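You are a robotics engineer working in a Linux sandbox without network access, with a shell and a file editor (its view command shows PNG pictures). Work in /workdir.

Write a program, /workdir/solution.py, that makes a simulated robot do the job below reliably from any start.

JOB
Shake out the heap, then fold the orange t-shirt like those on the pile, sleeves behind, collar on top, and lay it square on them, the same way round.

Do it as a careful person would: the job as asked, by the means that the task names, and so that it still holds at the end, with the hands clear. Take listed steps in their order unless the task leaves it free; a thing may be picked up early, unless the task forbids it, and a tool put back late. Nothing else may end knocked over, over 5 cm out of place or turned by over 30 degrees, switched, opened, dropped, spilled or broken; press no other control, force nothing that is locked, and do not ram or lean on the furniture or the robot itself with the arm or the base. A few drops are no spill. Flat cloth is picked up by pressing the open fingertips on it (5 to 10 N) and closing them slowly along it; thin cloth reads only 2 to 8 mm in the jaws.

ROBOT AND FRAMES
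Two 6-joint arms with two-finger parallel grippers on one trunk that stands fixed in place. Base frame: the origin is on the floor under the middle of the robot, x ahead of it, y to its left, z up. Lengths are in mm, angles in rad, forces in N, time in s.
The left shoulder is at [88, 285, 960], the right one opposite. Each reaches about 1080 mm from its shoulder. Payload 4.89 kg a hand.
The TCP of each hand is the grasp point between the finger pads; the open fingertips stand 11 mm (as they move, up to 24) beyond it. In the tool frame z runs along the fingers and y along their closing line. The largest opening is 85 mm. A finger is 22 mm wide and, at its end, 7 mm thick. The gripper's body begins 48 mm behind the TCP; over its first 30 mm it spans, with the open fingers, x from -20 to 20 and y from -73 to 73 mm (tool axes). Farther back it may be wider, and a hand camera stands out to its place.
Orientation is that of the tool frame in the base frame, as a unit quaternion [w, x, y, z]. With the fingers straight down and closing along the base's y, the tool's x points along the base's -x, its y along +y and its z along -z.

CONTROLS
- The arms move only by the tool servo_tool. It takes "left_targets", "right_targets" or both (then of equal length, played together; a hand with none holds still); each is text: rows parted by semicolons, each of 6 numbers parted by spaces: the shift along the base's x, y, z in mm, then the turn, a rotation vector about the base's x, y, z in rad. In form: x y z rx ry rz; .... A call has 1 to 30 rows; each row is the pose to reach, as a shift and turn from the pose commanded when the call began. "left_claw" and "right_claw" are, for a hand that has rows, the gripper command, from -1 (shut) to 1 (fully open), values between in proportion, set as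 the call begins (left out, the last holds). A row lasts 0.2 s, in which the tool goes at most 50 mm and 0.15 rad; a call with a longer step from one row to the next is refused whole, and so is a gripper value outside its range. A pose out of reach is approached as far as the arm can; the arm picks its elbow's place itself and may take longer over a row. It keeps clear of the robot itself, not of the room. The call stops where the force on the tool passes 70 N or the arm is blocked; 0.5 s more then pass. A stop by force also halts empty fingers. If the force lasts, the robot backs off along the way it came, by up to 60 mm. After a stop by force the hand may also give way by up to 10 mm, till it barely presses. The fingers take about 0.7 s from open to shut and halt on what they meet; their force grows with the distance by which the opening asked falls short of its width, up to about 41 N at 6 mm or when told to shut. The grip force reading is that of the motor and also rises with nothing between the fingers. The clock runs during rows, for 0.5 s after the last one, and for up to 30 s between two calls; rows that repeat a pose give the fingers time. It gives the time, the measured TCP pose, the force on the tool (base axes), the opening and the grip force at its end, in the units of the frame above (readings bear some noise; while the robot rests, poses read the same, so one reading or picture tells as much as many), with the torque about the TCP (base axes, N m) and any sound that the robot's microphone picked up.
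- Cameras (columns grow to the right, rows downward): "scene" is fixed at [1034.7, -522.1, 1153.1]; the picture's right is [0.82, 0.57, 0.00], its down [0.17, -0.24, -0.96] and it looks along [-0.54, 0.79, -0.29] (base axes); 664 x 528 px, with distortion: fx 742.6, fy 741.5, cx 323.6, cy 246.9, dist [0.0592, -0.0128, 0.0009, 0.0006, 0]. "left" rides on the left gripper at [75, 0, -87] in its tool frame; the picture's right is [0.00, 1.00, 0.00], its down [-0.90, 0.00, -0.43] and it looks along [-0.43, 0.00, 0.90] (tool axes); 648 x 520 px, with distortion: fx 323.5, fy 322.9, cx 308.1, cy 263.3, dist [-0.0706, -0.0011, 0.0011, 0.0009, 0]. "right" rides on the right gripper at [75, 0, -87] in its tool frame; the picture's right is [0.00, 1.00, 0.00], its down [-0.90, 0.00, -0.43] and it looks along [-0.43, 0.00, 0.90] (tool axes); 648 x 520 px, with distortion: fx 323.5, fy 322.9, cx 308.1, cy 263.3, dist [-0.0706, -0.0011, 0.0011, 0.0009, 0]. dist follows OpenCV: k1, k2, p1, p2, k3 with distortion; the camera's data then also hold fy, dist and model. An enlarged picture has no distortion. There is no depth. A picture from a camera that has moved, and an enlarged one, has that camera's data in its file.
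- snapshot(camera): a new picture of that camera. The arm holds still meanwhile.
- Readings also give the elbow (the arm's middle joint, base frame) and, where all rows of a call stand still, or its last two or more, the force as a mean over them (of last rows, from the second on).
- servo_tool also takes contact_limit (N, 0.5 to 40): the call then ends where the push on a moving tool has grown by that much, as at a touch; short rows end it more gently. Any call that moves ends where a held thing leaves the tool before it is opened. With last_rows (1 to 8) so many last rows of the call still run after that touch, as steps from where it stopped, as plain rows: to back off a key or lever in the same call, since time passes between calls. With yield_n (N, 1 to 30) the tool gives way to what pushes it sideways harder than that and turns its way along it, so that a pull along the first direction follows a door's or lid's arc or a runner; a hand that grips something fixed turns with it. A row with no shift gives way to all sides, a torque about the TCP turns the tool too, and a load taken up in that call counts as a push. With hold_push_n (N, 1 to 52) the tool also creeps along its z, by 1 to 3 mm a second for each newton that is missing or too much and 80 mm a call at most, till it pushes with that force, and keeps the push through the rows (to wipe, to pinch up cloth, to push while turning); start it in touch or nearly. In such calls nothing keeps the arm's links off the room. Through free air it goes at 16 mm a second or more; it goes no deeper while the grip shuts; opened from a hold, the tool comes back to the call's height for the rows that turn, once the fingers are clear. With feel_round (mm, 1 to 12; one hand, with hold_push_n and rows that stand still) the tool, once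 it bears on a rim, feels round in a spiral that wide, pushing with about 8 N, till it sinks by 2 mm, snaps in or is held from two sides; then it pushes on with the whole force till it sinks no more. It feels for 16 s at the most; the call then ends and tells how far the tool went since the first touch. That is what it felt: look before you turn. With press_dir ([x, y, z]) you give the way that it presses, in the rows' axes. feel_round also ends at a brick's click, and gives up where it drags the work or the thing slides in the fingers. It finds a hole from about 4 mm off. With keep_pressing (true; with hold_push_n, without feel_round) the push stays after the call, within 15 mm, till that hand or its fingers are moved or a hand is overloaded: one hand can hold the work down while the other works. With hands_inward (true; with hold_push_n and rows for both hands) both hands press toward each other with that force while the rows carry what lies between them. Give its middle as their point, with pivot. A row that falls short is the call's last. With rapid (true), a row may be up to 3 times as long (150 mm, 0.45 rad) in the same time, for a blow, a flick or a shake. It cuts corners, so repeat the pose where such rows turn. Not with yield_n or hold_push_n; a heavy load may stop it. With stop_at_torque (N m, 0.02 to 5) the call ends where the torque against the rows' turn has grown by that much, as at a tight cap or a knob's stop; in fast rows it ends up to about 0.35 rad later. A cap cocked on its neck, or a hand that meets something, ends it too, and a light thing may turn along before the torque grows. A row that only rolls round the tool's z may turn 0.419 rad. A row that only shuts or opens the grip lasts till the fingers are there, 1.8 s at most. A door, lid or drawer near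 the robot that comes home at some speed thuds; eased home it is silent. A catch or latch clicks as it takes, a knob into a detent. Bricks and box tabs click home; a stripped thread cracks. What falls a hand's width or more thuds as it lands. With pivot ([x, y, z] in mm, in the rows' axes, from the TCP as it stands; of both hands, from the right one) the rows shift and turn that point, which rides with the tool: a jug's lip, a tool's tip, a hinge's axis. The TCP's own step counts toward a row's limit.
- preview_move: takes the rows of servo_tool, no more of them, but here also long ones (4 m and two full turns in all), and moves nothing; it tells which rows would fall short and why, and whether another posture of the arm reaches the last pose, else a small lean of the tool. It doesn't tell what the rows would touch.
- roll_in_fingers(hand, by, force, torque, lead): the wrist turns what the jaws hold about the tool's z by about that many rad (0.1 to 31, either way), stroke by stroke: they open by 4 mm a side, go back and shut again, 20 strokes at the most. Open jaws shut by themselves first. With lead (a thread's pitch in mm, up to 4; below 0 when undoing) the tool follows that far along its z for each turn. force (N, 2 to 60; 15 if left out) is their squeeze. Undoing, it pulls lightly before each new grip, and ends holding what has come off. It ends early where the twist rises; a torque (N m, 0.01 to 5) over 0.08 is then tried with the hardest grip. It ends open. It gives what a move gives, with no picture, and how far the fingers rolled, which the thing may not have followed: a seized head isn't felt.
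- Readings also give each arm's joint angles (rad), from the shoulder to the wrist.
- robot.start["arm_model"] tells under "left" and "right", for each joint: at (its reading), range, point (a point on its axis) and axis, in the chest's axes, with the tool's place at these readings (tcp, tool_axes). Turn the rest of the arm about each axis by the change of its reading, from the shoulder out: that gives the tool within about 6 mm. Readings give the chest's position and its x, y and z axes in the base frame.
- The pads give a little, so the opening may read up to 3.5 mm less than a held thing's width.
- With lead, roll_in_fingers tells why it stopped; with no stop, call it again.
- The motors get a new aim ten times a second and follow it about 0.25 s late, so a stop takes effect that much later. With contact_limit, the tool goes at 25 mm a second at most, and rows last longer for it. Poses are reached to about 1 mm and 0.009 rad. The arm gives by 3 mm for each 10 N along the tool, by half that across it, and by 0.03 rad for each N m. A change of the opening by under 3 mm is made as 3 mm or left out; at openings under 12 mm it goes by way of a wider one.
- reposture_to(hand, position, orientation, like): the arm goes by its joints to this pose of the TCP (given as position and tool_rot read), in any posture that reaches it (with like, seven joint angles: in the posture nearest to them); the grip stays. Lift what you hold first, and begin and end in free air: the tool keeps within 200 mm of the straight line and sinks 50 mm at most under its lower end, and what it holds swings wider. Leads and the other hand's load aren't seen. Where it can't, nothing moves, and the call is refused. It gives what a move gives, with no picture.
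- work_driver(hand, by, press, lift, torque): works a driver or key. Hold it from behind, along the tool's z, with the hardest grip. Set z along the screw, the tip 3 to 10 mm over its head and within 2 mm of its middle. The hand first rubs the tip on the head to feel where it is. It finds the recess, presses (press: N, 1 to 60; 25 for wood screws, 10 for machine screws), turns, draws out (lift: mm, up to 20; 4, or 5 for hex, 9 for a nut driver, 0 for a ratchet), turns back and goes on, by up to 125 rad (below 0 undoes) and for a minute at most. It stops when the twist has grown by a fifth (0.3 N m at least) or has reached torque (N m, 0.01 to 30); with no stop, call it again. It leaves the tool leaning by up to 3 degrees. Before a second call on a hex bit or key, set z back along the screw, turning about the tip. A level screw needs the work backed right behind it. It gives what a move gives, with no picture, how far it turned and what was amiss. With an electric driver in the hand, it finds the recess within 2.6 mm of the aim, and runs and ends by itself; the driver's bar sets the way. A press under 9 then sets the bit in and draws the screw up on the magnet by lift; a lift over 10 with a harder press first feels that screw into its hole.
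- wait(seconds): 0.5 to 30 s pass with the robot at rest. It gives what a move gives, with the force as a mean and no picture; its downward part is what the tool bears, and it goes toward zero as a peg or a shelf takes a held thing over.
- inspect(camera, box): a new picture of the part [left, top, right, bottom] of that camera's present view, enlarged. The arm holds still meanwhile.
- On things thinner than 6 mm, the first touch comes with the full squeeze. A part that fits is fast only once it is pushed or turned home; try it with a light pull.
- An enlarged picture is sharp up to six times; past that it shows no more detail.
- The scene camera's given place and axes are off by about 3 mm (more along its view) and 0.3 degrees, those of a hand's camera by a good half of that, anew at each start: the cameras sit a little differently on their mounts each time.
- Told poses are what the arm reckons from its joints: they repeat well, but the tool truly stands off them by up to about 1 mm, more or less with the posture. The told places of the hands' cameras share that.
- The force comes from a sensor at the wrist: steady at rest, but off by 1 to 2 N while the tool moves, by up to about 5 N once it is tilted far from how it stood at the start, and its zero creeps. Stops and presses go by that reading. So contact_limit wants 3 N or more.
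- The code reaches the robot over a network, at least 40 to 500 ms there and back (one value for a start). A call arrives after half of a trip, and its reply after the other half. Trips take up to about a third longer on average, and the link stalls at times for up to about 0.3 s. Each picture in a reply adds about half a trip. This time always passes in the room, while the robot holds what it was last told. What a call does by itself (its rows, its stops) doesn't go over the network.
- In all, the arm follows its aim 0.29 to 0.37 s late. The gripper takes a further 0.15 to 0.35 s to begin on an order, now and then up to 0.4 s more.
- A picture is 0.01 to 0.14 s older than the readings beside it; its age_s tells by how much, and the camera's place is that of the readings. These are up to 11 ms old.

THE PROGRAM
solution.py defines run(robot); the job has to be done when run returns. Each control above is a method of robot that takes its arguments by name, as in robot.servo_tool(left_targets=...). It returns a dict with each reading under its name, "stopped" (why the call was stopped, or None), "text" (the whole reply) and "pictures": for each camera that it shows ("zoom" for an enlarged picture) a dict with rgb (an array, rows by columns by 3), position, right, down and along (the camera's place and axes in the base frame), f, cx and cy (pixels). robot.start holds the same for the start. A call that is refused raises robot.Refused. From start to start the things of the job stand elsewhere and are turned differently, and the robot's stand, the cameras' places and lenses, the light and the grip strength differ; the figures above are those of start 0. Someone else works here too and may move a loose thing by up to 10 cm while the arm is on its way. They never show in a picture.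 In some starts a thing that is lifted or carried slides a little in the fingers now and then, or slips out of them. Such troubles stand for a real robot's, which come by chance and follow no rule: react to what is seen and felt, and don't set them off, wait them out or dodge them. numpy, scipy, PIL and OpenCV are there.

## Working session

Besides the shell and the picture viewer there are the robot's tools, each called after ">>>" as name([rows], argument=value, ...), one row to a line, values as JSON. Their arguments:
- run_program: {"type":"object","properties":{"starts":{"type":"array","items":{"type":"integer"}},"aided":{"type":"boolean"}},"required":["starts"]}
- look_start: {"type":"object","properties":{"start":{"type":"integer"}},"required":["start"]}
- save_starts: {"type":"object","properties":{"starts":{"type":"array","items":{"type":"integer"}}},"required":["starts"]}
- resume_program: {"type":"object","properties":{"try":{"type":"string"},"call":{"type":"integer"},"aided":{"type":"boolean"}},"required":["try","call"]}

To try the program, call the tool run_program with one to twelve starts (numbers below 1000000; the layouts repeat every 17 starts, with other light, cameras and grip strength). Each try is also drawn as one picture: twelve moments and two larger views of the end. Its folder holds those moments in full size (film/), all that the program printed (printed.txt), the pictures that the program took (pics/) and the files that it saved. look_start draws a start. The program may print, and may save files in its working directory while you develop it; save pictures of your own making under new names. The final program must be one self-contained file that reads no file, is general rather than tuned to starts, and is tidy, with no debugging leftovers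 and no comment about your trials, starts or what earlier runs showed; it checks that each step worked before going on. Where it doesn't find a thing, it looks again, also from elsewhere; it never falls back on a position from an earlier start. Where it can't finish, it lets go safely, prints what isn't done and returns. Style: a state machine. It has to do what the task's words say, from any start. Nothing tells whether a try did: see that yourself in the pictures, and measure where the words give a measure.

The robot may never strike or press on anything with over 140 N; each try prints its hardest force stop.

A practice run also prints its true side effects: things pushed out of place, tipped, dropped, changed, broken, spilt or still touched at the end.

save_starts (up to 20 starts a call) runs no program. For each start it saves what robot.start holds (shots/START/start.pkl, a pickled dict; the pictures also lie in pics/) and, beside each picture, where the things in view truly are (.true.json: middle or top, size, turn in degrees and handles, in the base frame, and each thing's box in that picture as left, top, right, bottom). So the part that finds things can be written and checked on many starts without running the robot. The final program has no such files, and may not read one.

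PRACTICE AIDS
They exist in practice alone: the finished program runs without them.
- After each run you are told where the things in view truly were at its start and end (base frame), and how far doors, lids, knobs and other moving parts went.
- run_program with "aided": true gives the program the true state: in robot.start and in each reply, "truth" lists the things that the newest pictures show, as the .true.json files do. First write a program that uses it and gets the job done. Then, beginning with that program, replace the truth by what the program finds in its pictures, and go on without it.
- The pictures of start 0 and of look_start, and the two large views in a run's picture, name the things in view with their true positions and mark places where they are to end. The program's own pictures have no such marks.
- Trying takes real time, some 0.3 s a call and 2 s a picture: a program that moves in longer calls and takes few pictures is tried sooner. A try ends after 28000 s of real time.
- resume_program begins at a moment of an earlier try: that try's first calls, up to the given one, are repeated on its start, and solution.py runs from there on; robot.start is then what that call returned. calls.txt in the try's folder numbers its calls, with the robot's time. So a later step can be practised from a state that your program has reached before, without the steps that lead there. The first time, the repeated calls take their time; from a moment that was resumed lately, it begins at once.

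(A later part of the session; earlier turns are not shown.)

```bash
cd /workdir; ls; ls dev tmp runs; wc -l dev/*.py; cat dev/base.py
```

```text
dev
pics
runs
shots
solution.py
start0
tmp
dev:
base.py
base0.py
exp.py
exp2.py
run.py
see.py

runs:
002_start0
003_start0
003_start2
003_start5
003_start8
004_start0
004_start11
004_start12
004_start15
004_start16
004_start2
004_start5
004_start8
005_start0
005_start1
005_start10
005_start11
005_start12
005_start13
005_start15
005_start2
005_start4
005_start5
005_start8
005_start9
006_start9
007_start10
008_start9
009_start9
010_start9
011_start9
012_start9
013_start9
014_start9
015_start9
016_start9
017_start9
018_start9

tmp:
a.png
b.png
heaps.py
lay.py
load.txt
m_left.png
m_right.png
m_scene.png
mk.sh
mont.py
rep.sh
show.py
t1.py
t2.py
t3.py
  131 dev/base.py
   36 dev/base0.py
   93 dev/exp.py
  144 dev/exp2.py
    9 dev/run.py
   84 dev/see.py
  497 total
import time, math, pickle, os, json
import numpy as np, cv2
from scipy.spatial.transform import Rotation as Rot

TZ=730.0
UP=np.array([0,0,1.0])
BASE={'left':np.array([60,420,960.]),'right':np.array([60,-420,960.])}
SIDE={'left':1,'right':-1}
OTHER={'left':'right','right':'left'}
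def unit(v):
    v=np.asarray(v,float); return v/max(np.linalg.norm(v),1e-9)
def qrot(q): return Rot.from_quat([q[1],q[2],q[3],q[0]])
DOWN=qrot([0,0,1,0])
def Rz(a): return Rot.from_rotvec([0,0,a])
def Ry(a): return Rot.from_rotvec([0,a,0])
def Rx(a): return Rot.from_rotvec([a,0,0])
def tool(yaw=0.0,tilt=0.0): return Rz(yaw)*Ry(-tilt)*DOWN
def P(xy,z): return np.array([xy[0],xy[1],z],float)
def wrap(a): return (a+np.pi)%(2*np.pi)-np.pi
def bearing(h,p): return math.atan2(p[1]-BASE[h][1],p[0]-BASE[h][0])
def slack(h,p,r):
    """mm of reach left"""
    m=r.as_matrix(); w=np.array(p)-242*m[:,2]-BASE[h]; d=math.hypot(w[0],w[1])
    if d<200: return -1
    phi=math.atan2(w[1],w[0])+SIDE[h]*math.asin(134/d)
    er=np.array([math.cos(phi),math.sin(phi),0]); et=np.array([-er[1],er[0],0])
    w1=w-100*unit(np.cross(m[:,2],et))
    return 817-math.hypot(w1@er,w1[2])
class Cam:
    def __init__(s,p):
        s.rgb=p['rgb']; s.c=np.array(p['position'],float); s.R=np.array([p['right'],p['down'],p['along']],float)
        s.K=np.array([[p['f'],0,p['cx']],[0,p.get('fy',p['f']),p['cy']],[0,0,1]]); s.d=np.array(p.get('dist',np.zeros(5)),float)
    def project(s,X):
        q=(np.asarray(X,float)-s.c)@s.R.T; z=np.maximum(q[...,2],1e-3); x=q[...,0]/z; y=q[...,1]/z
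        r2=np.minimum(x*x+y*y,3.0); k1,k2,p1,p2,k3=s.d; k=1+r2*(k1+r2*(k2+r2*k3))
        u=x*k+2*p1*x*y+p2*(r2+2*x*x); v=y*k+p1*(r2+2*y*y)+2*p2*x*y
        return np.stack([u*s.K[0,0]+s.K[0,2],v*s.K[1,1]+s.K[1,2]],-1)
    def ray(s,uv):
        n=cv2.undistortPoints(np.array(uv,float).reshape(-1,1,2),s.K,s.d).reshape(-1,2)
        return np.c_[n,np.ones(len(n))]@s.R
    def hit(s,uv,z=TZ):
        d=s.ray(uv); return s.c+d*((z-s.c[2])/d[:,2:3])
def ortho(cam,x0=400,x1=1150,y0=-600,y1=750,res=1.5,z=TZ+2):
    xs=np.arange(x1,x0,-res); ys=np.arange(y1,y0,-res)
    X,Y=np.meshgrid(xs,ys,indexing='ij'); uv=cam.project(np.stack([X,Y,np.full_like(X,z)],-1)).astype(np.float32)
    return cv2.remap(cam.rgb,uv[...,0],uv[...,1],cv2.INTER_LINEAR)
def orange(rgb):
    f=cv2.GaussianBlur(rgb,(3,3),0).astype(np.float32); r,g,b=f[...,0],f[...,1],f[...,2]
    return (r>1.35*g+3)&(r>1.7*b)&(r>25)
def loadpic(path):
    d=json.load(open(path[:-4]+'.json')); d['rgb']=cv2.imread(path)[:,:,::-1].copy(); return Cam(d)

def claw_for(w): return float(np.clip(w/85*2-1,-1,1))
def save(name,rgb): cv2.imwrite(name+'.png',rgb[:,:,::-1])
def ext(w): return 24-57+math.sqrt(57**2-(max(w,0)/2-6)**2)
def heading(a): return np.array([math.cos(a),math.sin(a)])
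def angle(v): return math.atan2(v[1],v[0])
def perp(v): return np.array([-v[1],v[0]])
# pose: x,y,z,yaw,lean_x,lean_y
def rot_of(q): return Rot.from_rotvec([q[5],-q[4],0])*Rz(q[3])*DOWN
def pose(xy,z,yaw=0.0,lean=(0,0)): return np.array([xy[0],xy[1],z,yaw,lean[0],lean[1]],float)
def reachable(h,q,margin=8,way=None,most=1.6):
    """q, leaned outward as far as needed"""
    way=heading(bearing(h,q)) if way is None else way
    for a in np.arange(0,most,0.02):
        r=np.array(q,float); r[4:]+=a*way
        if slack(h,r[:3],rot_of(r))>margin: return r
    return None
LOG=[]
def log(*a):
    if not LOG: LOG.append(open('log.txt','w'))
    print(*a,file=LOG[0],flush=True)
def I(v): return np.round(v).astype(int).tolist()
class Bot:
    def __init__(s,robot):
        s.r=robot; s.last=robot.start; s.t0=time.time(); s.n=0; s.truth=None
    def pos(s,h): return np.array(s.last[h+'_position'],float)
    def rot(s,h): return qrot(s.last[h+'_tool_rot'])
    def width(s,h): return s.last[h+'_grip_width']
    def force(s,h): return np.array(s.last[h+'_contact_force'],float)
    def here(s,h):
        r=s.rot(h); z=r.apply([0,0,1]); lean=unit(z[:2])*math.acos(np.clip(-z[2],-1,1))
        x=(Rot.from_rotvec([-lean[1],lean[0],0])*r).apply([-1,0,0]); j=s.last[h+'_joint angles']
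        guess=-SIDE[h]*j[0]+SIDE[h]*j[6]
        return pose(s.pos(h),s.pos(h)[2],guess+wrap(angle(x)-guess),lean)
    def call(s,name,**kw):
        t=time.time(); r=getattr(s.r,name)(**kw); s.n+=1
        if 'left_position' in r:
            s.last=r
            log(s.n,name[:5],'real %.0f'%(time.time()-s.t0),'t',r.get('time_s'),(r.get('stopped') or '')[:90],
              *['%s %s y%.2f l%.2f F%s w%s'%(h[0].upper(),I(s.pos(h)),s.here(h)[3],np.linalg.norm(s.here(h)[4:]),r[h+'_contact_force'],r[h+'_grip_width']) for h in('left','right') if h+'_targets' in kw or name!='servo_tool'])
            extra=[l for l in r['text'].split('\n') if not l.startswith(('left','right','chest','time_s'))]
            if extra: log('   text',' | '.join(extra)[:300])
        for t in r.get('truth') or []:
            if t['name']=='orange t-shirt' and r.get('pictures'):
                s.truth=t; log('   truth',{k:(I(t[k]) if k!='lies_open' else t[k]) for k in t if k not in('name','box','corners')})
        return r
    def play(s,paths,claw={},**kw):
        N=max(len(p) for p in paths.values())
        for i in range(0,N,30):
            a={}
            for h,ps in paths.items():
                ps=(list(ps)+[ps[-1]]*N)[:N][i:i+30]; p0,r0=s.pos(h),s.rot(h)
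                a[h+'_targets']=';'.join(' '.join('%.4f'%v for v in [*(q[:3]-p0),*((rot_of(q)*r0.inv()).as_rotvec())]) for q in ps)
                if h in claw: a[h+'_claw']=claw[h]
            r=s.call('servo_tool',**a,**kw)
            if r['stopped']: break
        return r
    def go(s,goal,step=45,rstep=0.135,n=1,hold=0,claw={},**kw):
        """goal: hand -> pose or list of poses"""
        goal={h:(g if isinstance(g,list) else [g]) for h,g in goal.items()}
        for h,g in goal.items():
            for k,q in enumerate(g):
                r=reachable(h,q,4)
                if r is None: log('UNREACHABLE',h,I(q[:3]))
                else: g[k]=r
        K=max(len(g) for g in goal.values()); goal={h:[s.here(h)]+g+[g[-1]]*(K-len(g)) for h,g in goal.items()}
        paths={h:[] for h in goal}; steps=step if isinstance(step,list) else [step]*K
        for k in range(K):
            N=n
            for h,g in goal.items():
                d=g[k+1]-g[k]; N=max(N,math.ceil(np.linalg.norm(d[:3])/steps[k]),math.ceil(np.linalg.norm(d[3:])/rstep))
            while True:
                seg={h:[g[k]+(g[k+1]-g[k])*j/N for j in range(N+1)] for h,g in goal.items()}
                if max((rot_of(b)*rot_of(a).inv()).magnitude() for q in seg.values() for a,b in zip(q,q[1:]))<rstep*1.05: break
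                N+=1
            for h in goal: paths[h]+=seg[h][1:]
        for h in paths: paths[h]+=[paths[h][-1]]*hold
        return s.play(paths,claw,**kw)
    def snap(s,c): return Cam(s.call('snapshot',camera=c)['pictures'][c])
    def zoom(s,c,box): return Cam(s.call('inspect',camera=c,box=[int(v) for v in box])['pictures']['zoom'])
```

```bash
cd /workdir; cat dev/see.py; cat dev/exp.py
```

```text
from scipy.spatial import cKDTree
from scipy.ndimage import gaussian_filter1d
RES=2.0
GRID=(250.0,-750.0,500,850)   # x0,y0,nx,ny
def to_cell(xy): return (np.asarray(xy,float)[...,::-1]-[GRID[1],GRID[0]])/RES
def to_xy(cr): return np.asarray(cr,float)[...,::-1]*RES+[GRID[0],GRID[1]]
def plan_view(cam,z):
    X,Y=np.meshgrid(GRID[0]+RES*np.arange(GRID[2]),GRID[1]+RES*np.arange(GRID[3]),indexing='ij')
    uv=cam.project(np.stack([X,Y,np.full_like(X,z)],-1)).astype(np.float32)
    return cv2.remap(cam.rgb,uv[...,0],uv[...,1],cv2.INTER_LINEAR)
def fill(poly):
    m=np.zeros(GRID[2:],np.uint8); cv2.fillPoly(m,[np.round(to_cell(poly)*8).astype(np.int32)],1,shift=3); return m
def disk(mm):
    n=2*int(round(mm/RES))+1; return cv2.getStructuringElement(cv2.MORPH_ELLIPSE,(n,n))
def cloth_mask(rgb):
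    f=cv2.GaussianBlur(rgb,(3,3),0).astype(np.float32)+4; r,g,b=f[...,0],f[...,1],f[...,2]
    core=(r>1.6*g)&(g>1.12*b)&(r>45)
    core=cv2.morphologyEx(core.astype(np.uint8),cv2.MORPH_OPEN,disk(2))
    rim=(cv2.dilate(core,disk(4))>0)&(r>1.3*g)
    return cv2.morphologyEx(((core>0)|rim).astype(np.uint8),cv2.MORPH_CLOSE,disk(4))
def outlines(mask,least=4000):
    cs,_=cv2.findContours(mask,cv2.RETR_EXTERNAL,cv2.CHAIN_APPROX_NONE)
    return [to_xy(c[:,0]) for c in sorted(cs,key=cv2.contourArea,reverse=True) if cv2.contourArea(c)*RES**2>least]
def area(p): return 0.5*float(np.sum(p[:,0]*np.roll(p[:,1],-1)-p[:,1]*np.roll(p[:,0],-1)))
def resample(poly,step=5.0,smooth=1.2):
    """even points and outward normals"""
    p=np.array(poly,float)
    if area(p)<0: p=p[::-1]
    p=np.vstack([p,p[:1]]); s=np.r_[0,np.cumsum(np.linalg.norm(np.diff(p,axis=0),axis=1))]
    t=np.linspace(0,s[-1],int(s[-1]/step),endpoint=False); q=np.c_[np.interp(t,s,p[:,0]),np.interp(t,s,p[:,1])]
    d=gaussian_filter1d(q,smooth,axis=0,order=1,mode='wrap'); d/=np.maximum(np.linalg.norm(d,axis=1,keepdims=True),1e-9)
    return q,np.c_[d[:,1],-d[:,0]]
def rot2(a): return np.array([[math.cos(a),-math.sin(a)],[math.sin(a),math.cos(a)]])
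# shirt frame: first axis from collar to hem, second across
HALF=np.array([(15,0),(14,25),(8,40),(0,48),(12,58),(47,128),(110,240),(196,195),(187,156),(437,157)],float)
SHAPE=np.vstack([HALF,(HALF*[1,-1])[:0:-1]])
EDGE,EDGE_N=resample(SHAPE)
class Fit:
    def __init__(s,a,o): s.a=a; s.o=np.array(o,float)
    def xy(s,q): return np.asarray(q,float)@rot2(s.a).T+s.o
    def own(s,p): return (np.asarray(p,float)-s.o)@rot2(s.a)
def refine(f,pts,nrm,E,EN,gates=(25,18,12,10,8,8)):
    tree=cKDTree(np.c_[E,EN*25])
    for gate in gates:
        q=f.own(pts); n=nrm@rot2(f.a); _,j=tree.query(np.c_[q,n*25])
        ok=(np.linalg.norm(q-E[j],axis=1)<gate)&(np.sum(n*EN[j],1)>0.8)
        if ok.sum()<8: break
        e,m=E[j[ok]],EN[j[ok]]; c=e.mean(0); d=e-c
        A=np.c_[m,(d[:,0]*m[:,1]-d[:,1]*m[:,0])/100]; r=np.sum((q[ok]-e)*m,1)
        x=np.linalg.solve(A.T@A+0.5*np.eye(3),A.T@r)
        cw=f.xy(c+x[:2]); a=f.a+x[2]/100; f=Fit(a,cw-rot2(a)@c)
    return f
def fit_shirt(outline):
    pts,nrm=resample(outline); an=np.arctan2(nrm[:,1],nrm[:,0]); en=np.arctan2(EDGE_N[:,1],EDGE_N[:,0])
    mid=pts.mean(0); cands=[]
    for a in np.arange(0,2*np.pi,np.pi/30):
        i,j=np.nonzero(np.abs(wrap(an[::2,None]-en[None]-a))<0.25)
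        v=pts[::2][i]-(EDGE[j]-[220,0])@rot2(a).T-mid
        h=np.histogram2d(v[:,0],v[:,1],bins=50,range=[[-200,200]]*2)[0]; h=cv2.GaussianBlur(h,(0,0),0.9)
        k=np.unravel_index(h.argmax(),h.shape)
        cands.append((h.max(),a,mid+np.array(k)*8-196-rot2(a)@[220,0]))
    cands.sort(key=lambda c:-c[0]); mask=fill(outline); best=None
    tree=cKDTree(np.c_[pts,nrm*15])
    for _,a,o in cands[:24]:
        f=refine(Fit(a,o),pts,nrm,EDGE,EDGE_N)
        f.gap=tree.query(np.c_[f.xy(EDGE),EDGE_N@rot2(f.a).T*15])[0]
        shape=fill(f.xy(SHAPE))
        f.outside=float(np.sum(mask>cv2.dilate(shape,disk(8))))*RES**2
        f.cover=float(np.sum(mask&shape))/shape.sum()
        f.match=float(np.mean(np.exp(-(f.gap/12)**2)))
        f.score=f.match-f.outside/60000
        if best is None or f.score>best.score: best=f
    best.outline=pts
    return best
def confirmed(f,q,radius=45,tol=14):
    near=np.linalg.norm(EDGE-q,axis=1)<radius
    return float(np.mean(f.gap[near]<tol))
def debug_view(rgb,polys=(),pts=(),text='',box=(480,1150,-420,480)):
    im=rgb.copy()
    for p in polys: cv2.polylines(im,[np.round(to_cell(p)*8).astype(np.int32)],True,(255,255,0),1,cv2.LINE_AA,3)
    for p in pts: cv2.circle(im,tuple(int(v) for v in to_cell(np.array(p)[:2])),3,(0,80,255),-1)
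    c0,r0=to_cell([box[0],box[2]]).astype(int); c1,r1=to_cell([box[1],box[3]]).astype(int)
    im=im[r0:r1,c0:c1][::-1,::-1].copy()
    cv2.putText(im,text,(3,im.shape[0]-6),0,0.42,(255,255,255),1,cv2.LINE_AA); return im
START=int(os.getcwd().split('start')[-1].split('_')[0]) if 'start' in os.getcwd() else 0
HANDS=('left','right')
def jaw_yaw(h,xy,closing,prefer=None):
    a=angle(closing)-np.pi/2; ref=bearing(h,xy) if prefer is None else prefer
    return ref+wrap(2*(a-ref))/2
def back(q,d):
    r=q.copy(); r[:3]-=rot_of(q).apply([0,0,1])*d; return r
def pinch_pose(h,xy,closing,prefer=None,w=30):
    """fingertips at xy on the table"""
    yaw=jaw_yaw(h,xy,closing,prefer); out=heading(bearing(h,xy))
    for k in np.linspace(0,1,6):
        y=yaw+k*wrap(2*(bearing(h,xy)-yaw))/2; way=heading(y)*np.sign(heading(y)@out)
        for a in np.arange(0,0.25+0.4*k,0.02):
            q=pose(xy,TZ,y,a*way); t=back(q,ext(w))
            if slack(h,t[:3],rot_of(t))>8: return q
    log('no pinch pose',h,I(xy)); return q
def up(q,dz): return q+[0,0,dz,0,0,0]
def pinch(b,goals,w=30,push=7,high=90,others={},mode='push'):
    b.go({**others,**{h:[up(back(q,ext(w)),high),back(q,ext(w)+8)] for h,q in goals.items()}},claw={h:claw_for(w) for h in goals})
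    b.go({h:b.here(h) for h in goals},n=3,hold_push_n=push)
    b.go({h:b.here(h) for h in goals},n=1,claw={h:-1 for h in goals},hold_push_n=push)
def shake(b,hs,amp=110,n=2):
    b.play({h:[up(b.here(h),-amp)]*2+[b.here(h)]*2 for h in hs}|{},rapid=True) if n==1 else b.play({h:([up(b.here(h),-amp)]*2+[b.here(h)]*2)*n for h in hs},rapid=True)
def release(b,hs,w=40,dz=70):
    b.go({h:[b.here(h)]*4+[up(b.here(h),dz)] for h in hs},claw={h:claw_for(w) for h in hs})
def VIEW(h,y=0): return pose((640,y),1200,0,(0.13,0))
def PARK(h): return pose((560,380*SIDE[h]),950,0)
PILE=[]
NPIC=[0]
def look(b,h='right',y=-20,park=True):
    g={h:VIEW(h,y)}
    if park: g[OTHER[h]]=PARK(OTHER[h])
    b.go(g,claw={h:1})
    c=b.zoom(h,[90,0,530,353]); v=plan_view(c,734); m=cloth_mask(v)
    for p in PILE: m[cv2.dilate(fill(p),disk(30))>0]=0
    o=outlines(m)[0]; f=fit_shirt(o); f.view=v
    hsv=cv2.cvtColor(v,cv2.COLOR_RGB2HSV); ins=cv2.erode(fill(o),disk(8))>0
    f.white=float(np.sum(ins&(hsv[...,1]<0.6*np.median(hsv[...,1][ins]))&(hsv[...,2]>np.median(hsv[...,2][ins]))))*4
    txt='n%d m%.2f c%.2f o%d w%d a%d'%(b.n,f.match,f.cover,f.outside,f.white,math.degrees(wrap(f.a))); log('look',txt,I(f.o))
    NPIC[0]+=1; save('v%02d'%NPIC[0],debug_view(v,[f.xy(SHAPE)],text=txt,box=(500,1120,-360,360)))
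    return f
def set_pile(t):
    for p in t:
        if p['name'].startswith('folded'):
            PILE.append(np.array(p['centre'][:2])+np.array([[1,1],[1,-1],[-1,-1],[-1,1]])*[95,115]@rot2(math.radians(p['yaw'])).T)
def pair(mid,a,D,z,yaws):
    """left hand lies to the left of heading a"""
    return {h:pose(np.array(mid)+SIDE[h]*D/2*perp(heading(a)),z,a+yaws[h]) for h in HANDS}
def seq(*ps): return {h:[p[h] for p in ps] for h in ps[0]}
def lay2(b,end,a,way,L,start=None,stretch=60,zend=38,do_shake=True):
    """both hands hold; end: middle of the hands at the end; a: heading square to the hands' line; way: +1 along a, -1 against"""
    pl,pr=b.pos('left')[:2],b.pos('right')[:2]; D=np.linalg.norm(pl-pr); a0=angle(pl-pr)-np.pi/2; m0=(pl+pr)/2
    yaws={h:b.here(h)[3]-a0 for h in HANDS}; top=TZ+L+60
    air=np.array([740,0.])
    b.go(seq(pair(m0*0.7+air*0.3,a0,D,TZ+170,yaws),pair(air,a,D,top,yaws)),step=40)
    b.go(pair(air,a,D+stretch,top,yaws),contact_limit=3)
    D=np.linalg.norm(b.pos('left')-b.pos('right'))-6; log('D',D,b.width('left'),b.width('right'))
    if do_shake: shake(b,HANDS)
    end=np.array(end,float); st=end-way*heading(a)*(L+30) if start is None else np.array(start,float)
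    b.go(seq(pair(st,a,D,top,yaws)),step=40,hold=2)
    b.go(seq(pair(st+way*heading(a)*20,a,D,TZ+L-10,yaws),pair(end-way*heading(a)*30,a,D,TZ+zend+25,yaws),pair(end,a,D,TZ+zend,yaws)),step=35)
    release(b,HANDS)
def edge_point(f,q,inset=8):
    """outline point nearest to the template's point q, and the outward normal"""
    p=f.xy(q); pts,n=resample(f.outline,smooth=3); i=np.argmin(np.linalg.norm(pts-p,axis=1)); return pts[i]-n[i]*inset,n[i]
def diag(b,robot):
    t=[t for t in robot.start['truth'] if t['name']=='orange t-shirt'][0]; set_pile(robot.start['truth'])
    c=np.array(t['centre'][:2]); k=np.array(t['own_corners'][3][:2]); g=k+unit(c-k)*5
    pinch(b,{'left':pinch_pose('left',g,c-k)},w=40,high=140)
    y=b.here('left')[3]
    b.go({'left':[pose(g,900,y),pose((720,60),1220,-0.4),pose((720,-220),1200,-0.5,(0.4,-0.4))],'right':pose((500,-480),1000)})
    b.go({'left':[pose((720,-200),1140,-0.5),pose((720,200),775,-0.3)]},step=40)
    f=look(b,'right',-120,park=False)
    o=f.outline; tip=o[np.argmax(np.linalg.norm(o-b.pos('left')[:2],axis=1))]; d=unit(o[np.linalg.norm(o-tip,axis=1)<50].mean(0)-tip)
    pinch(b,{'right':pinch_pose('right',tip+d*20,perp(d))},w=40)
    lay2(b,(625,0),0,-1,290,do_shake=False)
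    return look(b)
def fold1(b,h,p,n,to,w=30,rise=None,zend=34,push=7):
    q=pinch_pose(h,p,n,w=w); pinch(b,{h:q},w=w,push=push,others={OTHER[h]:PARK(OTHER[h])})
    d=np.linalg.norm(to-p); rise=0.42*d if rise is None else rise; z0=b.pos(h)[2]
    path=[pose(p+(to-p)*(1-math.cos(t))/2,z0+(TZ+zend-z0)*t/np.pi+rise*math.sin(t),q[3],q[4:]) for t in np.linspace(0,np.pi,9)[1:]]
    b.go({h:path},step=30); release(b,[h],w=w)
def nearer(*ps): return min(HANDS,key=lambda h:max(np.linalg.norm(np.array(p)-BASE[h][:2]) for p in ps))
def look2(b,f,h='right',y=-20,box=(540,1120,-280,280),z=738):
    b.go({h:VIEW(h,y),OTHER[h]:PARK(OTHER[h])},claw={h:1})
    c=b.zoom(h,[130,40,490,353]); v=plan_view(c,z); m=cloth_mask(v)
    for p in PILE: m[cv2.dilate(fill(p),disk(30))>0]=0
    NPIC[0]+=1; save('v%02d'%NPIC[0],debug_view(v,[f.xy([(0,95),(437,95),(437,-95),(0,-95)])],text='n%d'%b.n,box=box))
    return resample(outlines(m)[0],3)[0]
def side_move(b,f,p,q,s,F=92,**kw):
    to=f.xy([q[0],s*(2*F-q[1])]); fold1(b,nearer(p,to),p,f.xy([0,s])-f.o,to,**kw)
def extreme(f,o,way,inward):
    q=f.own(o); return f.xy(q[np.argmax(q@unit(way))]+inward)
```

```bash
cd /workdir; cat dev/exp2.py; cat dev/run.py; cat tmp/mk.sh tmp/rep.sh tmp/show.py tmp/heaps.py
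```

```text
def tips(h,xy,yaw,lean=(0,0),z=TZ): return pose(xy,z,yaw,lean)
def shut_tcp(q): return back(q,24)
def arc(q,d,rise,dz,n=8,turn=(0,0),upto=np.pi):
    return [shut_tcp(q+[*(np.array(d)*(1-math.cos(t))/2),dz*t/np.pi+rise*math.sin(t),0,*(np.array(turn)*t/np.pi)]) for t in np.linspace(0,upto,n+1)[1:]]
def on_edge(f,o,q,inset):
    p=f.xy(q); pts,n=resample(o,3,smooth=4); i=np.argmin(np.linalg.norm(pts-p,axis=1)); return pts[i]-n[i]*inset
def side2(b,f,o,s,F=95,w=26):
    across=f.xy((0,s))-f.o; far='left' if across[1]>0 else 'right'; near=OTHER[far]; u=-heading(f.a); yaw=angle(u)
    p={far:on_edge(f,o,(140,s*225),12),near:on_edge(f,o,(415,s*157),8)}
    to={far:f.xy((140,s*(2*F-213))),near:f.xy((415,s*(2*F-149)))}
    q={far:tips(far,p[far],yaw,0.3*u),near:tips(near,p[near],yaw,0.25*u)}
    pinch(b,q,w=w,high=70)
    path={h:arc(q[h],to[h]-p[h],0.40*np.linalg.norm(to[h]-p[h]),10 if h==near else 16) for h in HANDS}
    b.go(path,step=25); b.snap('scene'); release(b,HANDS,w=30,dz=60)
def half2(b,f,o,endat=40,w=30,lat=72):
    q={}; own=f.own(o); u=-heading(f.a); d={}
    for h in HANDS:
        s=-SIDE[h]; e=own[(np.abs(own[:,1]-s*lat)<10)][:,0].max()
        q[h]=tips(h,f.xy((e-8,s*lat)),angle(u)-SIDE[h]*np.pi/2); d[h]=u*(e-8-endat-22)
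    pinch(b,q,w=w,high=70)
    b.go({h:arc(q[h],d[h],150,26,10,turn=0.45*u) for h in HANDS},step=35)
    release(b,HANDS,w=30,dz=60)
def scoop_pose(edge,u,yaw,l,w,depth,z=TZ+1):
    """TCP pose with the lower fingertip on the table, depth beyond the edge"""
    q=pose(edge+u*depth,z,yaw,l*u); zt=rot_of(q).apply([0,0,1]); n=np.r_[u*math.cos(l),math.sin(l)]
    q[:3]+=-ext(w)*zt+(w/2+7)*n; return q
def side_view(b,target,frm=(560,-150,1000)):
    d=np.array(target)-frm; a=angle(d); l=math.atan2(np.linalg.norm(d[:2]),-d[2])
    return pose(frm[:2],frm[2],a,(l-0.1)*heading(a))
def look_pile(b,c,a):
    b.go({'left':pose(np.array(c)+[-10,0],1020,0,(0,0))},claw={'left':1})
    cam=b.snap('left'); v=plan_view(cam,785); box=np.array(c)+np.array([[1,1],[1,-1],[-1,-1],[-1,1]])*[114.5,94.5]@rot2(a).T
    NPIC[0]+=1; save('v%02d'%NPIC[0],debug_view(v,[box],text='n%d'%b.n,box=(c[0]-200,c[0]+200,c[1]-200,c[1]+200)))
def carry(b,edge,u,c,a,l=0.3,w=50,depth=-8,slide=0,L=235,lend=0.8):
    h='left'; y0=angle(u)-np.pi/2; q=scoop_pose(edge,u,y0,l,w,depth); q0=scoop_pose(edge,u,y0,l,w,depth-slide)
    b.go({h:[up(q0,80),up(q0,6)],'right':PARK('right')},claw={h:claw_for(w)})
    b.go({h:up(q0,-8)},contact_limit=3); dz=b.pos(h)[2]-q0[2]; log('dz',dz)
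    if slide: b.go({h:up(q,dz+1.0)},step=10); b.snap('left')
    b.go({h:b.here(h)},n=1,claw={h:-1}); b.snap('left')
    v=heading(a); c=np.array(c); g=b.here(h); top=772+L+45
    b.go({h:[pose(g[:2]+u*25,g[2]+70,y0,g[4:]*0.7),pose(edge+u*110,TZ+L-20,y0),pose(edge+u*150,top,y0)]},step=30)
    b.snap('scene'); y1=a+np.pi/2
    b.go({h:pose(c+v*120,top,y1),'right':side_view(b,(*(c+v*120),900),(620,60,1000))},step=35,hold=2)
    b.snap('right'); b.snap('scene')
    e=c-v*(114.5-12)
    b.go({h:[shut_tcp(pose(c+v*100,772+L-35,y1)),shut_tcp(pose(c+v*30,772+140,y1,0.3*lend*v))]},step=25); b.snap('right')
    b.go({h:[shut_tcp(pose(e+v*35,772+50,y1,0.7*lend*v)),shut_tcp(pose(e+v*10,772+16,y1,lend*v))]},step=25); b.snap('right')
    g=b.here(h); b.go({h:[g]*3+[g+[*(-v*50),10,0,0,0],g+[*(-v*70),80,0,0,0]]},claw={h:claw_for(26)}); b.snap('right'); b.snap('scene')
    look_pile(b,c,a)
def wipe(b,ways,w=24,far=45,dz=60,sink=0):
    g={h:b.here(h) for h in ways}
    b.go({h:[g[h]]*3+[g[h]+[*(ways[h]*far),-sink,0,0,0],g[h]+[*(ways[h]*(far+15)),dz,0,0,0]] for h in ways},claw={h:claw_for(w) for h in ways},step=[45,45,45,20,45])
def side3(b,f,o,s,F=95,w=26):
    across=f.xy((0,s))-f.o; far='left' if across[1]>0 else 'right'; near=OTHER[far]; u=-heading(f.a); yaw=angle(u)
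    p={far:on_edge(f,o,(98,s*218),8),near:on_edge(f,o,(415,s*157),8)}
    to={far:f.xy((105,s*(2*F-214-6))),near:f.xy((415,s*(2*F-149+4)))}
    n=f.xy((-0.87,0.49*s))-f.o
    q={far:pinch_pose(far,p[far],n,prefer=yaw-SIDE[far]*1.0),near:tips(near,p[near],yaw,0.25*u)}
    pinch(b,q,w=w,high=70)
    path={h:arc(q[h],to[h]-p[h],0.36*np.linalg.norm(to[h]-p[h]),10 if h==near else 14) for h in HANDS}
    y1=yaw-SIDE[far]*np.pi/2
    for k,r in enumerate(path[far]): r[3]=q[far][3]+(y1-q[far][3])*(k+1)/8*1.6
    b.go(path,step=25); b.snap('scene'); g={h:b.here(h) for h in HANDS}
    b.go({far:[g[far]]*4+[g[far]+[*(-across*20),60,0,0,0]],near:[g[near]]*4+[up(g[near],60)]},claw={h:claw_for(30) for h in HANDS})
def half3(b,f,o,w=40,lat=72):
    q={}; own=f.own(o); u=heading(f.a); d={}; hem=own[np.abs(own[:,1])<60][:,0].max()
    for h in HANDS:
        s=-SIDE[h]; e=own[(np.abs(own[:,1]-s*lat)<6)][:,0].min()
        q[h]=pinch_pose(h,f.xy((e+14,s*lat)),u,prefer=-SIDE[h]*1.57); d[h]=u*(hem-20-25-(e+14)); log('edge',e,hem)
    pinch(b,q,w=w,high=70)
    b.go({h:arc(q[h],d[h],140,22,10,turn=-q[h][4:]) for h in HANDS},step=35); b.snap('scene')
    wipe(b,{h:u for h in HANDS})
def drag_side(b,edge,u,c,a,l=0.45,w=50,depth=-8,slide=0,W=185,high=16):
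    h='left'; y0=jaw_yaw(h,edge,u,0); q=scoop_pose(edge,u,y0,l,w,depth); q0=scoop_pose(edge,u,y0,l,w,depth-slide)
    b.go({h:[up(q0,80),up(q0,6)],'right':side_view(b,(*c,760),(800,-100,1000))},claw={h:claw_for(w)})
    b.go({h:up(q0,-8)},contact_limit=3); dz=b.pos(h)[2]-q0[2]; log('dz',dz)
    if slide: b.go({h:up(q,dz+1.0)},step=10); b.snap('left')
    b.go({h:b.here(h)},n=1,claw={h:-1}); b.snap('left'); b.snap('right')
    v=perp(heading(a)); c=np.array(c); y1=y0+wrap(angle(v)-angle(-u)); lean=-0.8*v
    b.go({h:[shut_tcp(pose(edge-u*30,TZ+14,y0,0.8*u)),shut_tcp(pose(c-v*330,TZ+14,y1,lean)),shut_tcp(pose(c-v*190,TZ+14,y1,lean)),shut_tcp(pose(c-v*125,772+high+8,y1,lean))]},step=30); b.snap('right'); b.snap('left')
    b.go({h:[shut_tcp(pose(c-v*30,772+high,y1,lean))]},step=25); b.snap('right'); b.snap('left')
    b.go({h:[shut_tcp(pose(c+v*(W/2-20),772+high-4,y1,0.6*lean))]},step=25); b.snap('right')
    g=b.here(h); b.go({h:[g]*3+[g+[*(v*45),5,0,0,0],g+[*(v*50),80,0,0,0]]},claw={h:claw_for(30)}); b.snap('right')
    look_pile(b,c,a)
from scipy.interpolate import CubicSpline
def grab_edge(b,edge,u,y0,l=0.45,w=50,depth=-8,slide=0,other=None):
    h='left'; q=scoop_pose(edge,u,y0,l,w,depth); q0=scoop_pose(edge,u,y0,l,w,depth-slide)
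    b.go({h:[up(q0,80),up(q0,6)],'right':other},claw={h:claw_for(w)})
    b.go({h:up(q0,-8)},contact_limit=3); dz=b.pos(h)[2]-q0[2]; log('dz',dz)
    if slide: b.go({h:up(q,dz+1.0)},step=10); b.snap('left')
    b.go({h:b.here(h)},n=1,claw={h:-1}); b.snap('left')
def tow(b,way,head,ell,cuts=()):
    """way: rows x,y,height,lean"""
    h='left'; way=np.array(way,float); s=np.r_[0,np.cumsum(np.linalg.norm(np.diff(way[:,:2],axis=0),axis=1))]
    t=np.linspace(0,s[-1],int(s[-1]/25))[1:]; xy=CubicSpline(s,way[:,:2],bc_type='natural')(t); z=np.interp(t,s,way[:,2]); l=np.interp(t,s,way[:,3])
    y0=b.here(h)[3]; tail=way[0,:2]-heading(head)*ell; a=head; path=[]
    for p,zz,ll in zip(xy,z,l):
        d=unit(p-tail); tail=p-d*ell; a+=wrap(angle(d)-a); path.append(shut_tcp(pose(p,TZ+zz,y0+a-head,-ll*d)))
    log('end heading',math.degrees(a)); k0=0
    for k in [int(np.searchsorted(t,s[c])) for c in cuts]+[len(path)]:
        b.go({h:path[k0:k]},step=40); k0=k; b.snap('right'); b.snap('left')
    g=b.here(h); b.go({h:[g]*3+[g+[*(d*30),5,0,0,0],g+[*(d*35),80,0,0,0]]},claw={h:claw_for(30)}); b.snap('right')
def hang_carry(b,edge,u,L,e,u2,dyaw,inset=18,lean_top=0.0,p=1.35):
    h='left'; y0=b.here(h)[3]; y1=y0+dyaw; L-=inset; l0=np.linalg.norm(b.here(h)[4:])
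    def curve(t): return L*math.cos(t)**(2/p),L*math.sin(t)**(2/p)
    tail=edge+u*(L+inset); path=[]
    for t in np.linspace(0,1.57,6)[1:]:
        s,z=curve(t); path.append(shut_tcp(pose(tail-u*s-u*t*20,TZ+z+8,y0,u*l0*(1-t/1.57))))
    top=772+L+35; path.append(shut_tcp(pose(tail-u*40,top,y0)))
    b.go({h:path},step=30); b.snap('left')
    tail=e+u2*(L+inset)
    b.go({h:shut_tcp(pose(tail-u2*10,top,y1,u2*lean_top))},step=30,hold=2); b.snap('right'); b.snap('left')
    path=[shut_tcp(pose(tail-u2*curve(t)[0],772+12+curve(t)[1]-12*t/1.57,y1,u2*(lean_top+(0.85-lean_top)*(1-t/1.57)))) for t in np.linspace(1.45,0,8)]
    b.go({h:path[:4]},step=25); b.snap('right'); b.snap('left')
    b.go({h:path[4:]},step=25); b.snap('right')
    g=b.here(h); b.go({h:[g]*3+[g+[*(-u2*35),12,0,0,0],g+[*(-u2*40),80,0,0,0]]},claw={h:claw_for(26)}); b.snap('right')
def slide(b,h,p,to,y0,turn,ztop,push=4,other=None,w=85):
    q=pose(p,ztop+ext(w)+12,y0); g={h:[up(q,70),q]}
    if other is not None: g[OTHER[h]]=other
    b.go(g,claw={h:claw_for(w)}); b.go({h:up(q,-45)},contact_limit=3); b.go({h:b.here(h)},n=3,hold_push_n=push)
    q=b.here(h); b.go({h:pose(to,q[2],y0+turn)},step=20,hold_push_n=push); b.snap(h); b.go({h:up(b.here(h),70)})
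def rects(b,h='right',y=100,z=760):
    b.go({h:VIEW(h,y),OTHER[h]:PARK(OTHER[h])},claw={h:1})
    c=b.zoom(h,[90,0,530,353]); v=plan_view(c,z); os_=outlines(cloth_mask(v)); out=[]
    for o in os_:
        (cx,cy),(l,w),a=cv2.minAreaRect(o.astype(np.float32)); a=math.radians(a)
        if abs(math.cos(a))<0.7: l,w,a=w,l,a+np.pi/2
        out.append((np.array([cx,cy]),l,w,wrap(2*a)/2)); log('rect',I([cx,cy,l,w,math.degrees(wrap(2*a)/2)]))
    NPIC[0]+=1; save('v%02d'%NPIC[0],debug_view(v,[c+np.array([[1,1],[1,-1],[-1,-1],[-1,1]])*[l/2,w/2]@rot2(a).T for c,l,w,a in out],text='n%d'%b.n,box=(540,1120,-200,450)))
    return sorted(out,key=lambda r:r[0][1])
def two(mid,a,D,z,lean):
    return {h:shut_tcp(pose(np.array(mid)+SIDE[h]*D/2*perp(heading(a)),z,a-SIDE[h]*np.pi/2,lean*heading(a))) for h in HANDS}
def flip_carry(b,pk,pile,w=44,D=140,p=1.35,inset=16):
    c,L,W,a=pk; u=heading(a); e=c+u*(L/2-w/2+8)
    pinch(b,{h:pose(e+SIDE[h]*D/2*perp(u),TZ+8,a-SIDE[h]*np.pi/2) for h in HANDS},w=w,high=70); b.snap('left')
    L=L-inset; tail=e-u*L
    def curve(t): return L*math.cos(t)**(2/p),L*math.sin(t)**(2/p)
    top=772+L+30
    b.go(seq(*[two(tail+u*(curve(t)[0]+10*t),a,D+2*t,TZ+8+curve(t)[1],0) for t in np.linspace(0,1.57,6)[1:]],two(tail+u*30,a,D+4,top,0.3)),step=30); b.snap('scene')
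    c,a=pile; u=heading(a); tail=c+u*112
    b.go(seq(two(tail+u*5,a,D+4,top,0.8)),step=30,hold=2); b.snap('scene'); b.snap('right')
    path=[two(tail-u*curve(t)[0],a,D+4,772+10+curve(t)[1]-10*t/1.57,0.8+0.15*(1-t/1.57)) for t in np.linspace(1.45,0,8)]
    b.go(seq(*path[:4]),step=25); b.snap('scene'); b.snap('right'); b.go(seq(*path[4:]),step=25); b.snap('right')
    g={h:b.here(h) for h in HANDS}; b.go({h:[g[h]]*3+[g[h]+[*(-u*40),10,0,0,0],g[h]+[*(-u*45),80,0,0,0]] for h in HANDS},claw={h:claw_for(26) for h in HANDS})
def run(robot):
    b=Bot(robot); log('wall',time.time()); c=np.array((788,544.)); a=math.radians(3)
    slide(b,'right',(880,-6),(800,-20),1.9,-np.pi-0.04,760,push=3,other=PARK('left'))
    slide(b,'left',c+[0,-25],(730,245),-1.57,-a,772,push=8,other=PARK('right'))
    pk,pile=rects(b); b.snap('scene')
    flip_carry(b,pk,(np.array([730,270.]),0.0))
    rects(b)
    slide(b,'left',(730,245),c+[0,-25],-1.57,a,800,push=8,other=PARK('right'))
    look_pile(b,c+[0,-40],a)
#!/bin/bash
cd /workdir; (cat dev/base.py dev/see.py dev/exp.py dev/exp2.py dev/run.py; echo "V=$1") > solution.py; python3 -c "import solution"
#!/bin/bash
# rep.sh run
cd /workdir; date; grep -v '   text' runs/$1/log.txt | sed 's/servo real/r/; s/stopped in row.*the c /STOP /' | cut -c1-200 | awk '!(/truth/ && $0==p){print} {p=$0}' | tail -${2:-100}
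python3 tmp/show.py 5 380 "runs/$1/v*.png"; cp tmp/a.png tmp/b.png; python3 tmp/show.py 4 480 "runs/$1/pics/*scene.png" "r:runs/$1/pics/*right.png" "runs/$1/pics/*left.png"
import sys,cv2,numpy as np,glob
# usage: show.py cols width files...
cols=int(sys.argv[1]); W=int(sys.argv[2]); ims=[]
for f in sys.argv[3:]:
    rot=f.startswith('r:'); f=f[2:] if rot else f
    for g in sorted(glob.glob(f)):
        a=cv2.imread(g)
        if rot: a=a[::-1,::-1].copy()
        a=cv2.resize(a,(W,int(W*a.shape[0]/a.shape[1])),interpolation=cv2.INTER_AREA)
        cv2.putText(a,g.replace('runs/','').replace('pics/','').replace('.png','').replace('start','s'),(3,14),0,0.45,(0,255,255),1); ims.append(a)
H=max(a.shape[0] for a in ims); ims=[np.pad(a,((0,H-a.shape[0]),(0,0),(0,0))) for a in ims]
while len(ims)%cols: ims.append(np.zeros_like(ims[0]))
cv2.imwrite('tmp/a.png',np.vstack([np.hstack(ims[i:i+cols]) for i in range(0,len(ims),cols)]))
import sys,glob,json
exec(open('dev/base.py').read()); exec(open('dev/see.py').read())
ims=[]
for s in range(17):
    best=None
    for cam in ('left','right'):
        g=glob.glob(f'shots/{s}/pics/*_{cam}.png')[0]; t=json.load(open(g[:-4]+'.true.json'))
        sh=[p for p in t if p['name']=='orange t-shirt']
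        if not sh: continue
        c=loadpic(g); v=plan_view(c,745); sh=sh[0]; d=abs(c.c[1]-sh['centre'][1])
        if best is None or d<best[0]: best=(d,v,sh,cam)
    if best is None: continue
    d,v,sh,cam=best; c=sh['centre']
    ims.append(debug_view(v,[],[sh['own_corners'][2]],f'{s} {cam}',box=(c[0]-190,c[0]+190,c[1]-190,c[1]+190)))
ims=[cv2.resize(i,(300,300)) for i in ims]
while len(ims)%6: ims.append(ims[0]*0)
save('tmp/c',np.vstack([np.hstack(ims[i:i+6]) for i in range(0,len(ims),6)]))
```

```bash
cd /workdir; ls shots/0 shots/0/pics; python3 -c "
import json
t=json.load(open('shots/0/pics/'+[f for f in __import__('os').listdir('shots/0/pics') if f.endswith('left.true.json')][0]))
print(json.dumps(t)[:3500])"
```

```text
shots/0:
pics
start.pkl

shots/0/pics:
000_left.json
000_left.png
000_left.true.json
000_right.json
000_right.png
000_right.true.json
000_scene.json
000_scene.png
000_scene.true.json
{"time_s": 0.0, "things": [{"name": "orange t-shirt", "centre": [836.0, 146.0, 762.0], "corners": [[752.0, 234.0, 733.0], [729.0, 182.0, 734.0], [899.0, 35.0, 738.0], [940.0, 115.0, 732.0]], "top_z": 841.0, "own_corners": [[758.0, 130.0, 731.0], [829.0, 148.0, 731.0], [898.0, 55.0, 731.0], [771.0, 214.0, 731.0]], "lies_open": 0.2, "neck": [922.0, 134.0, 735.0], "box": [89, 336, 215, 465]}, {"name": "folded orange t-shirt", "centre": [872.0, 374.0, 761.0], "size": [189.0, 229.0, 21.0], "yaw": -88.0, "tilt": 0, "foot_top_z": [751.0, 772.0], "box": [238, 364, 365, 466]}, {"name": "folded orange t-shirt", "centre": [883.0, 368.0, 740.0], "size": [189.0, 229.0, 21.0], "yaw": -91.0, "tilt": 0, "foot_top_z": [728.0, 752.0], "box": [241, 358, 360, 450]}]}
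```

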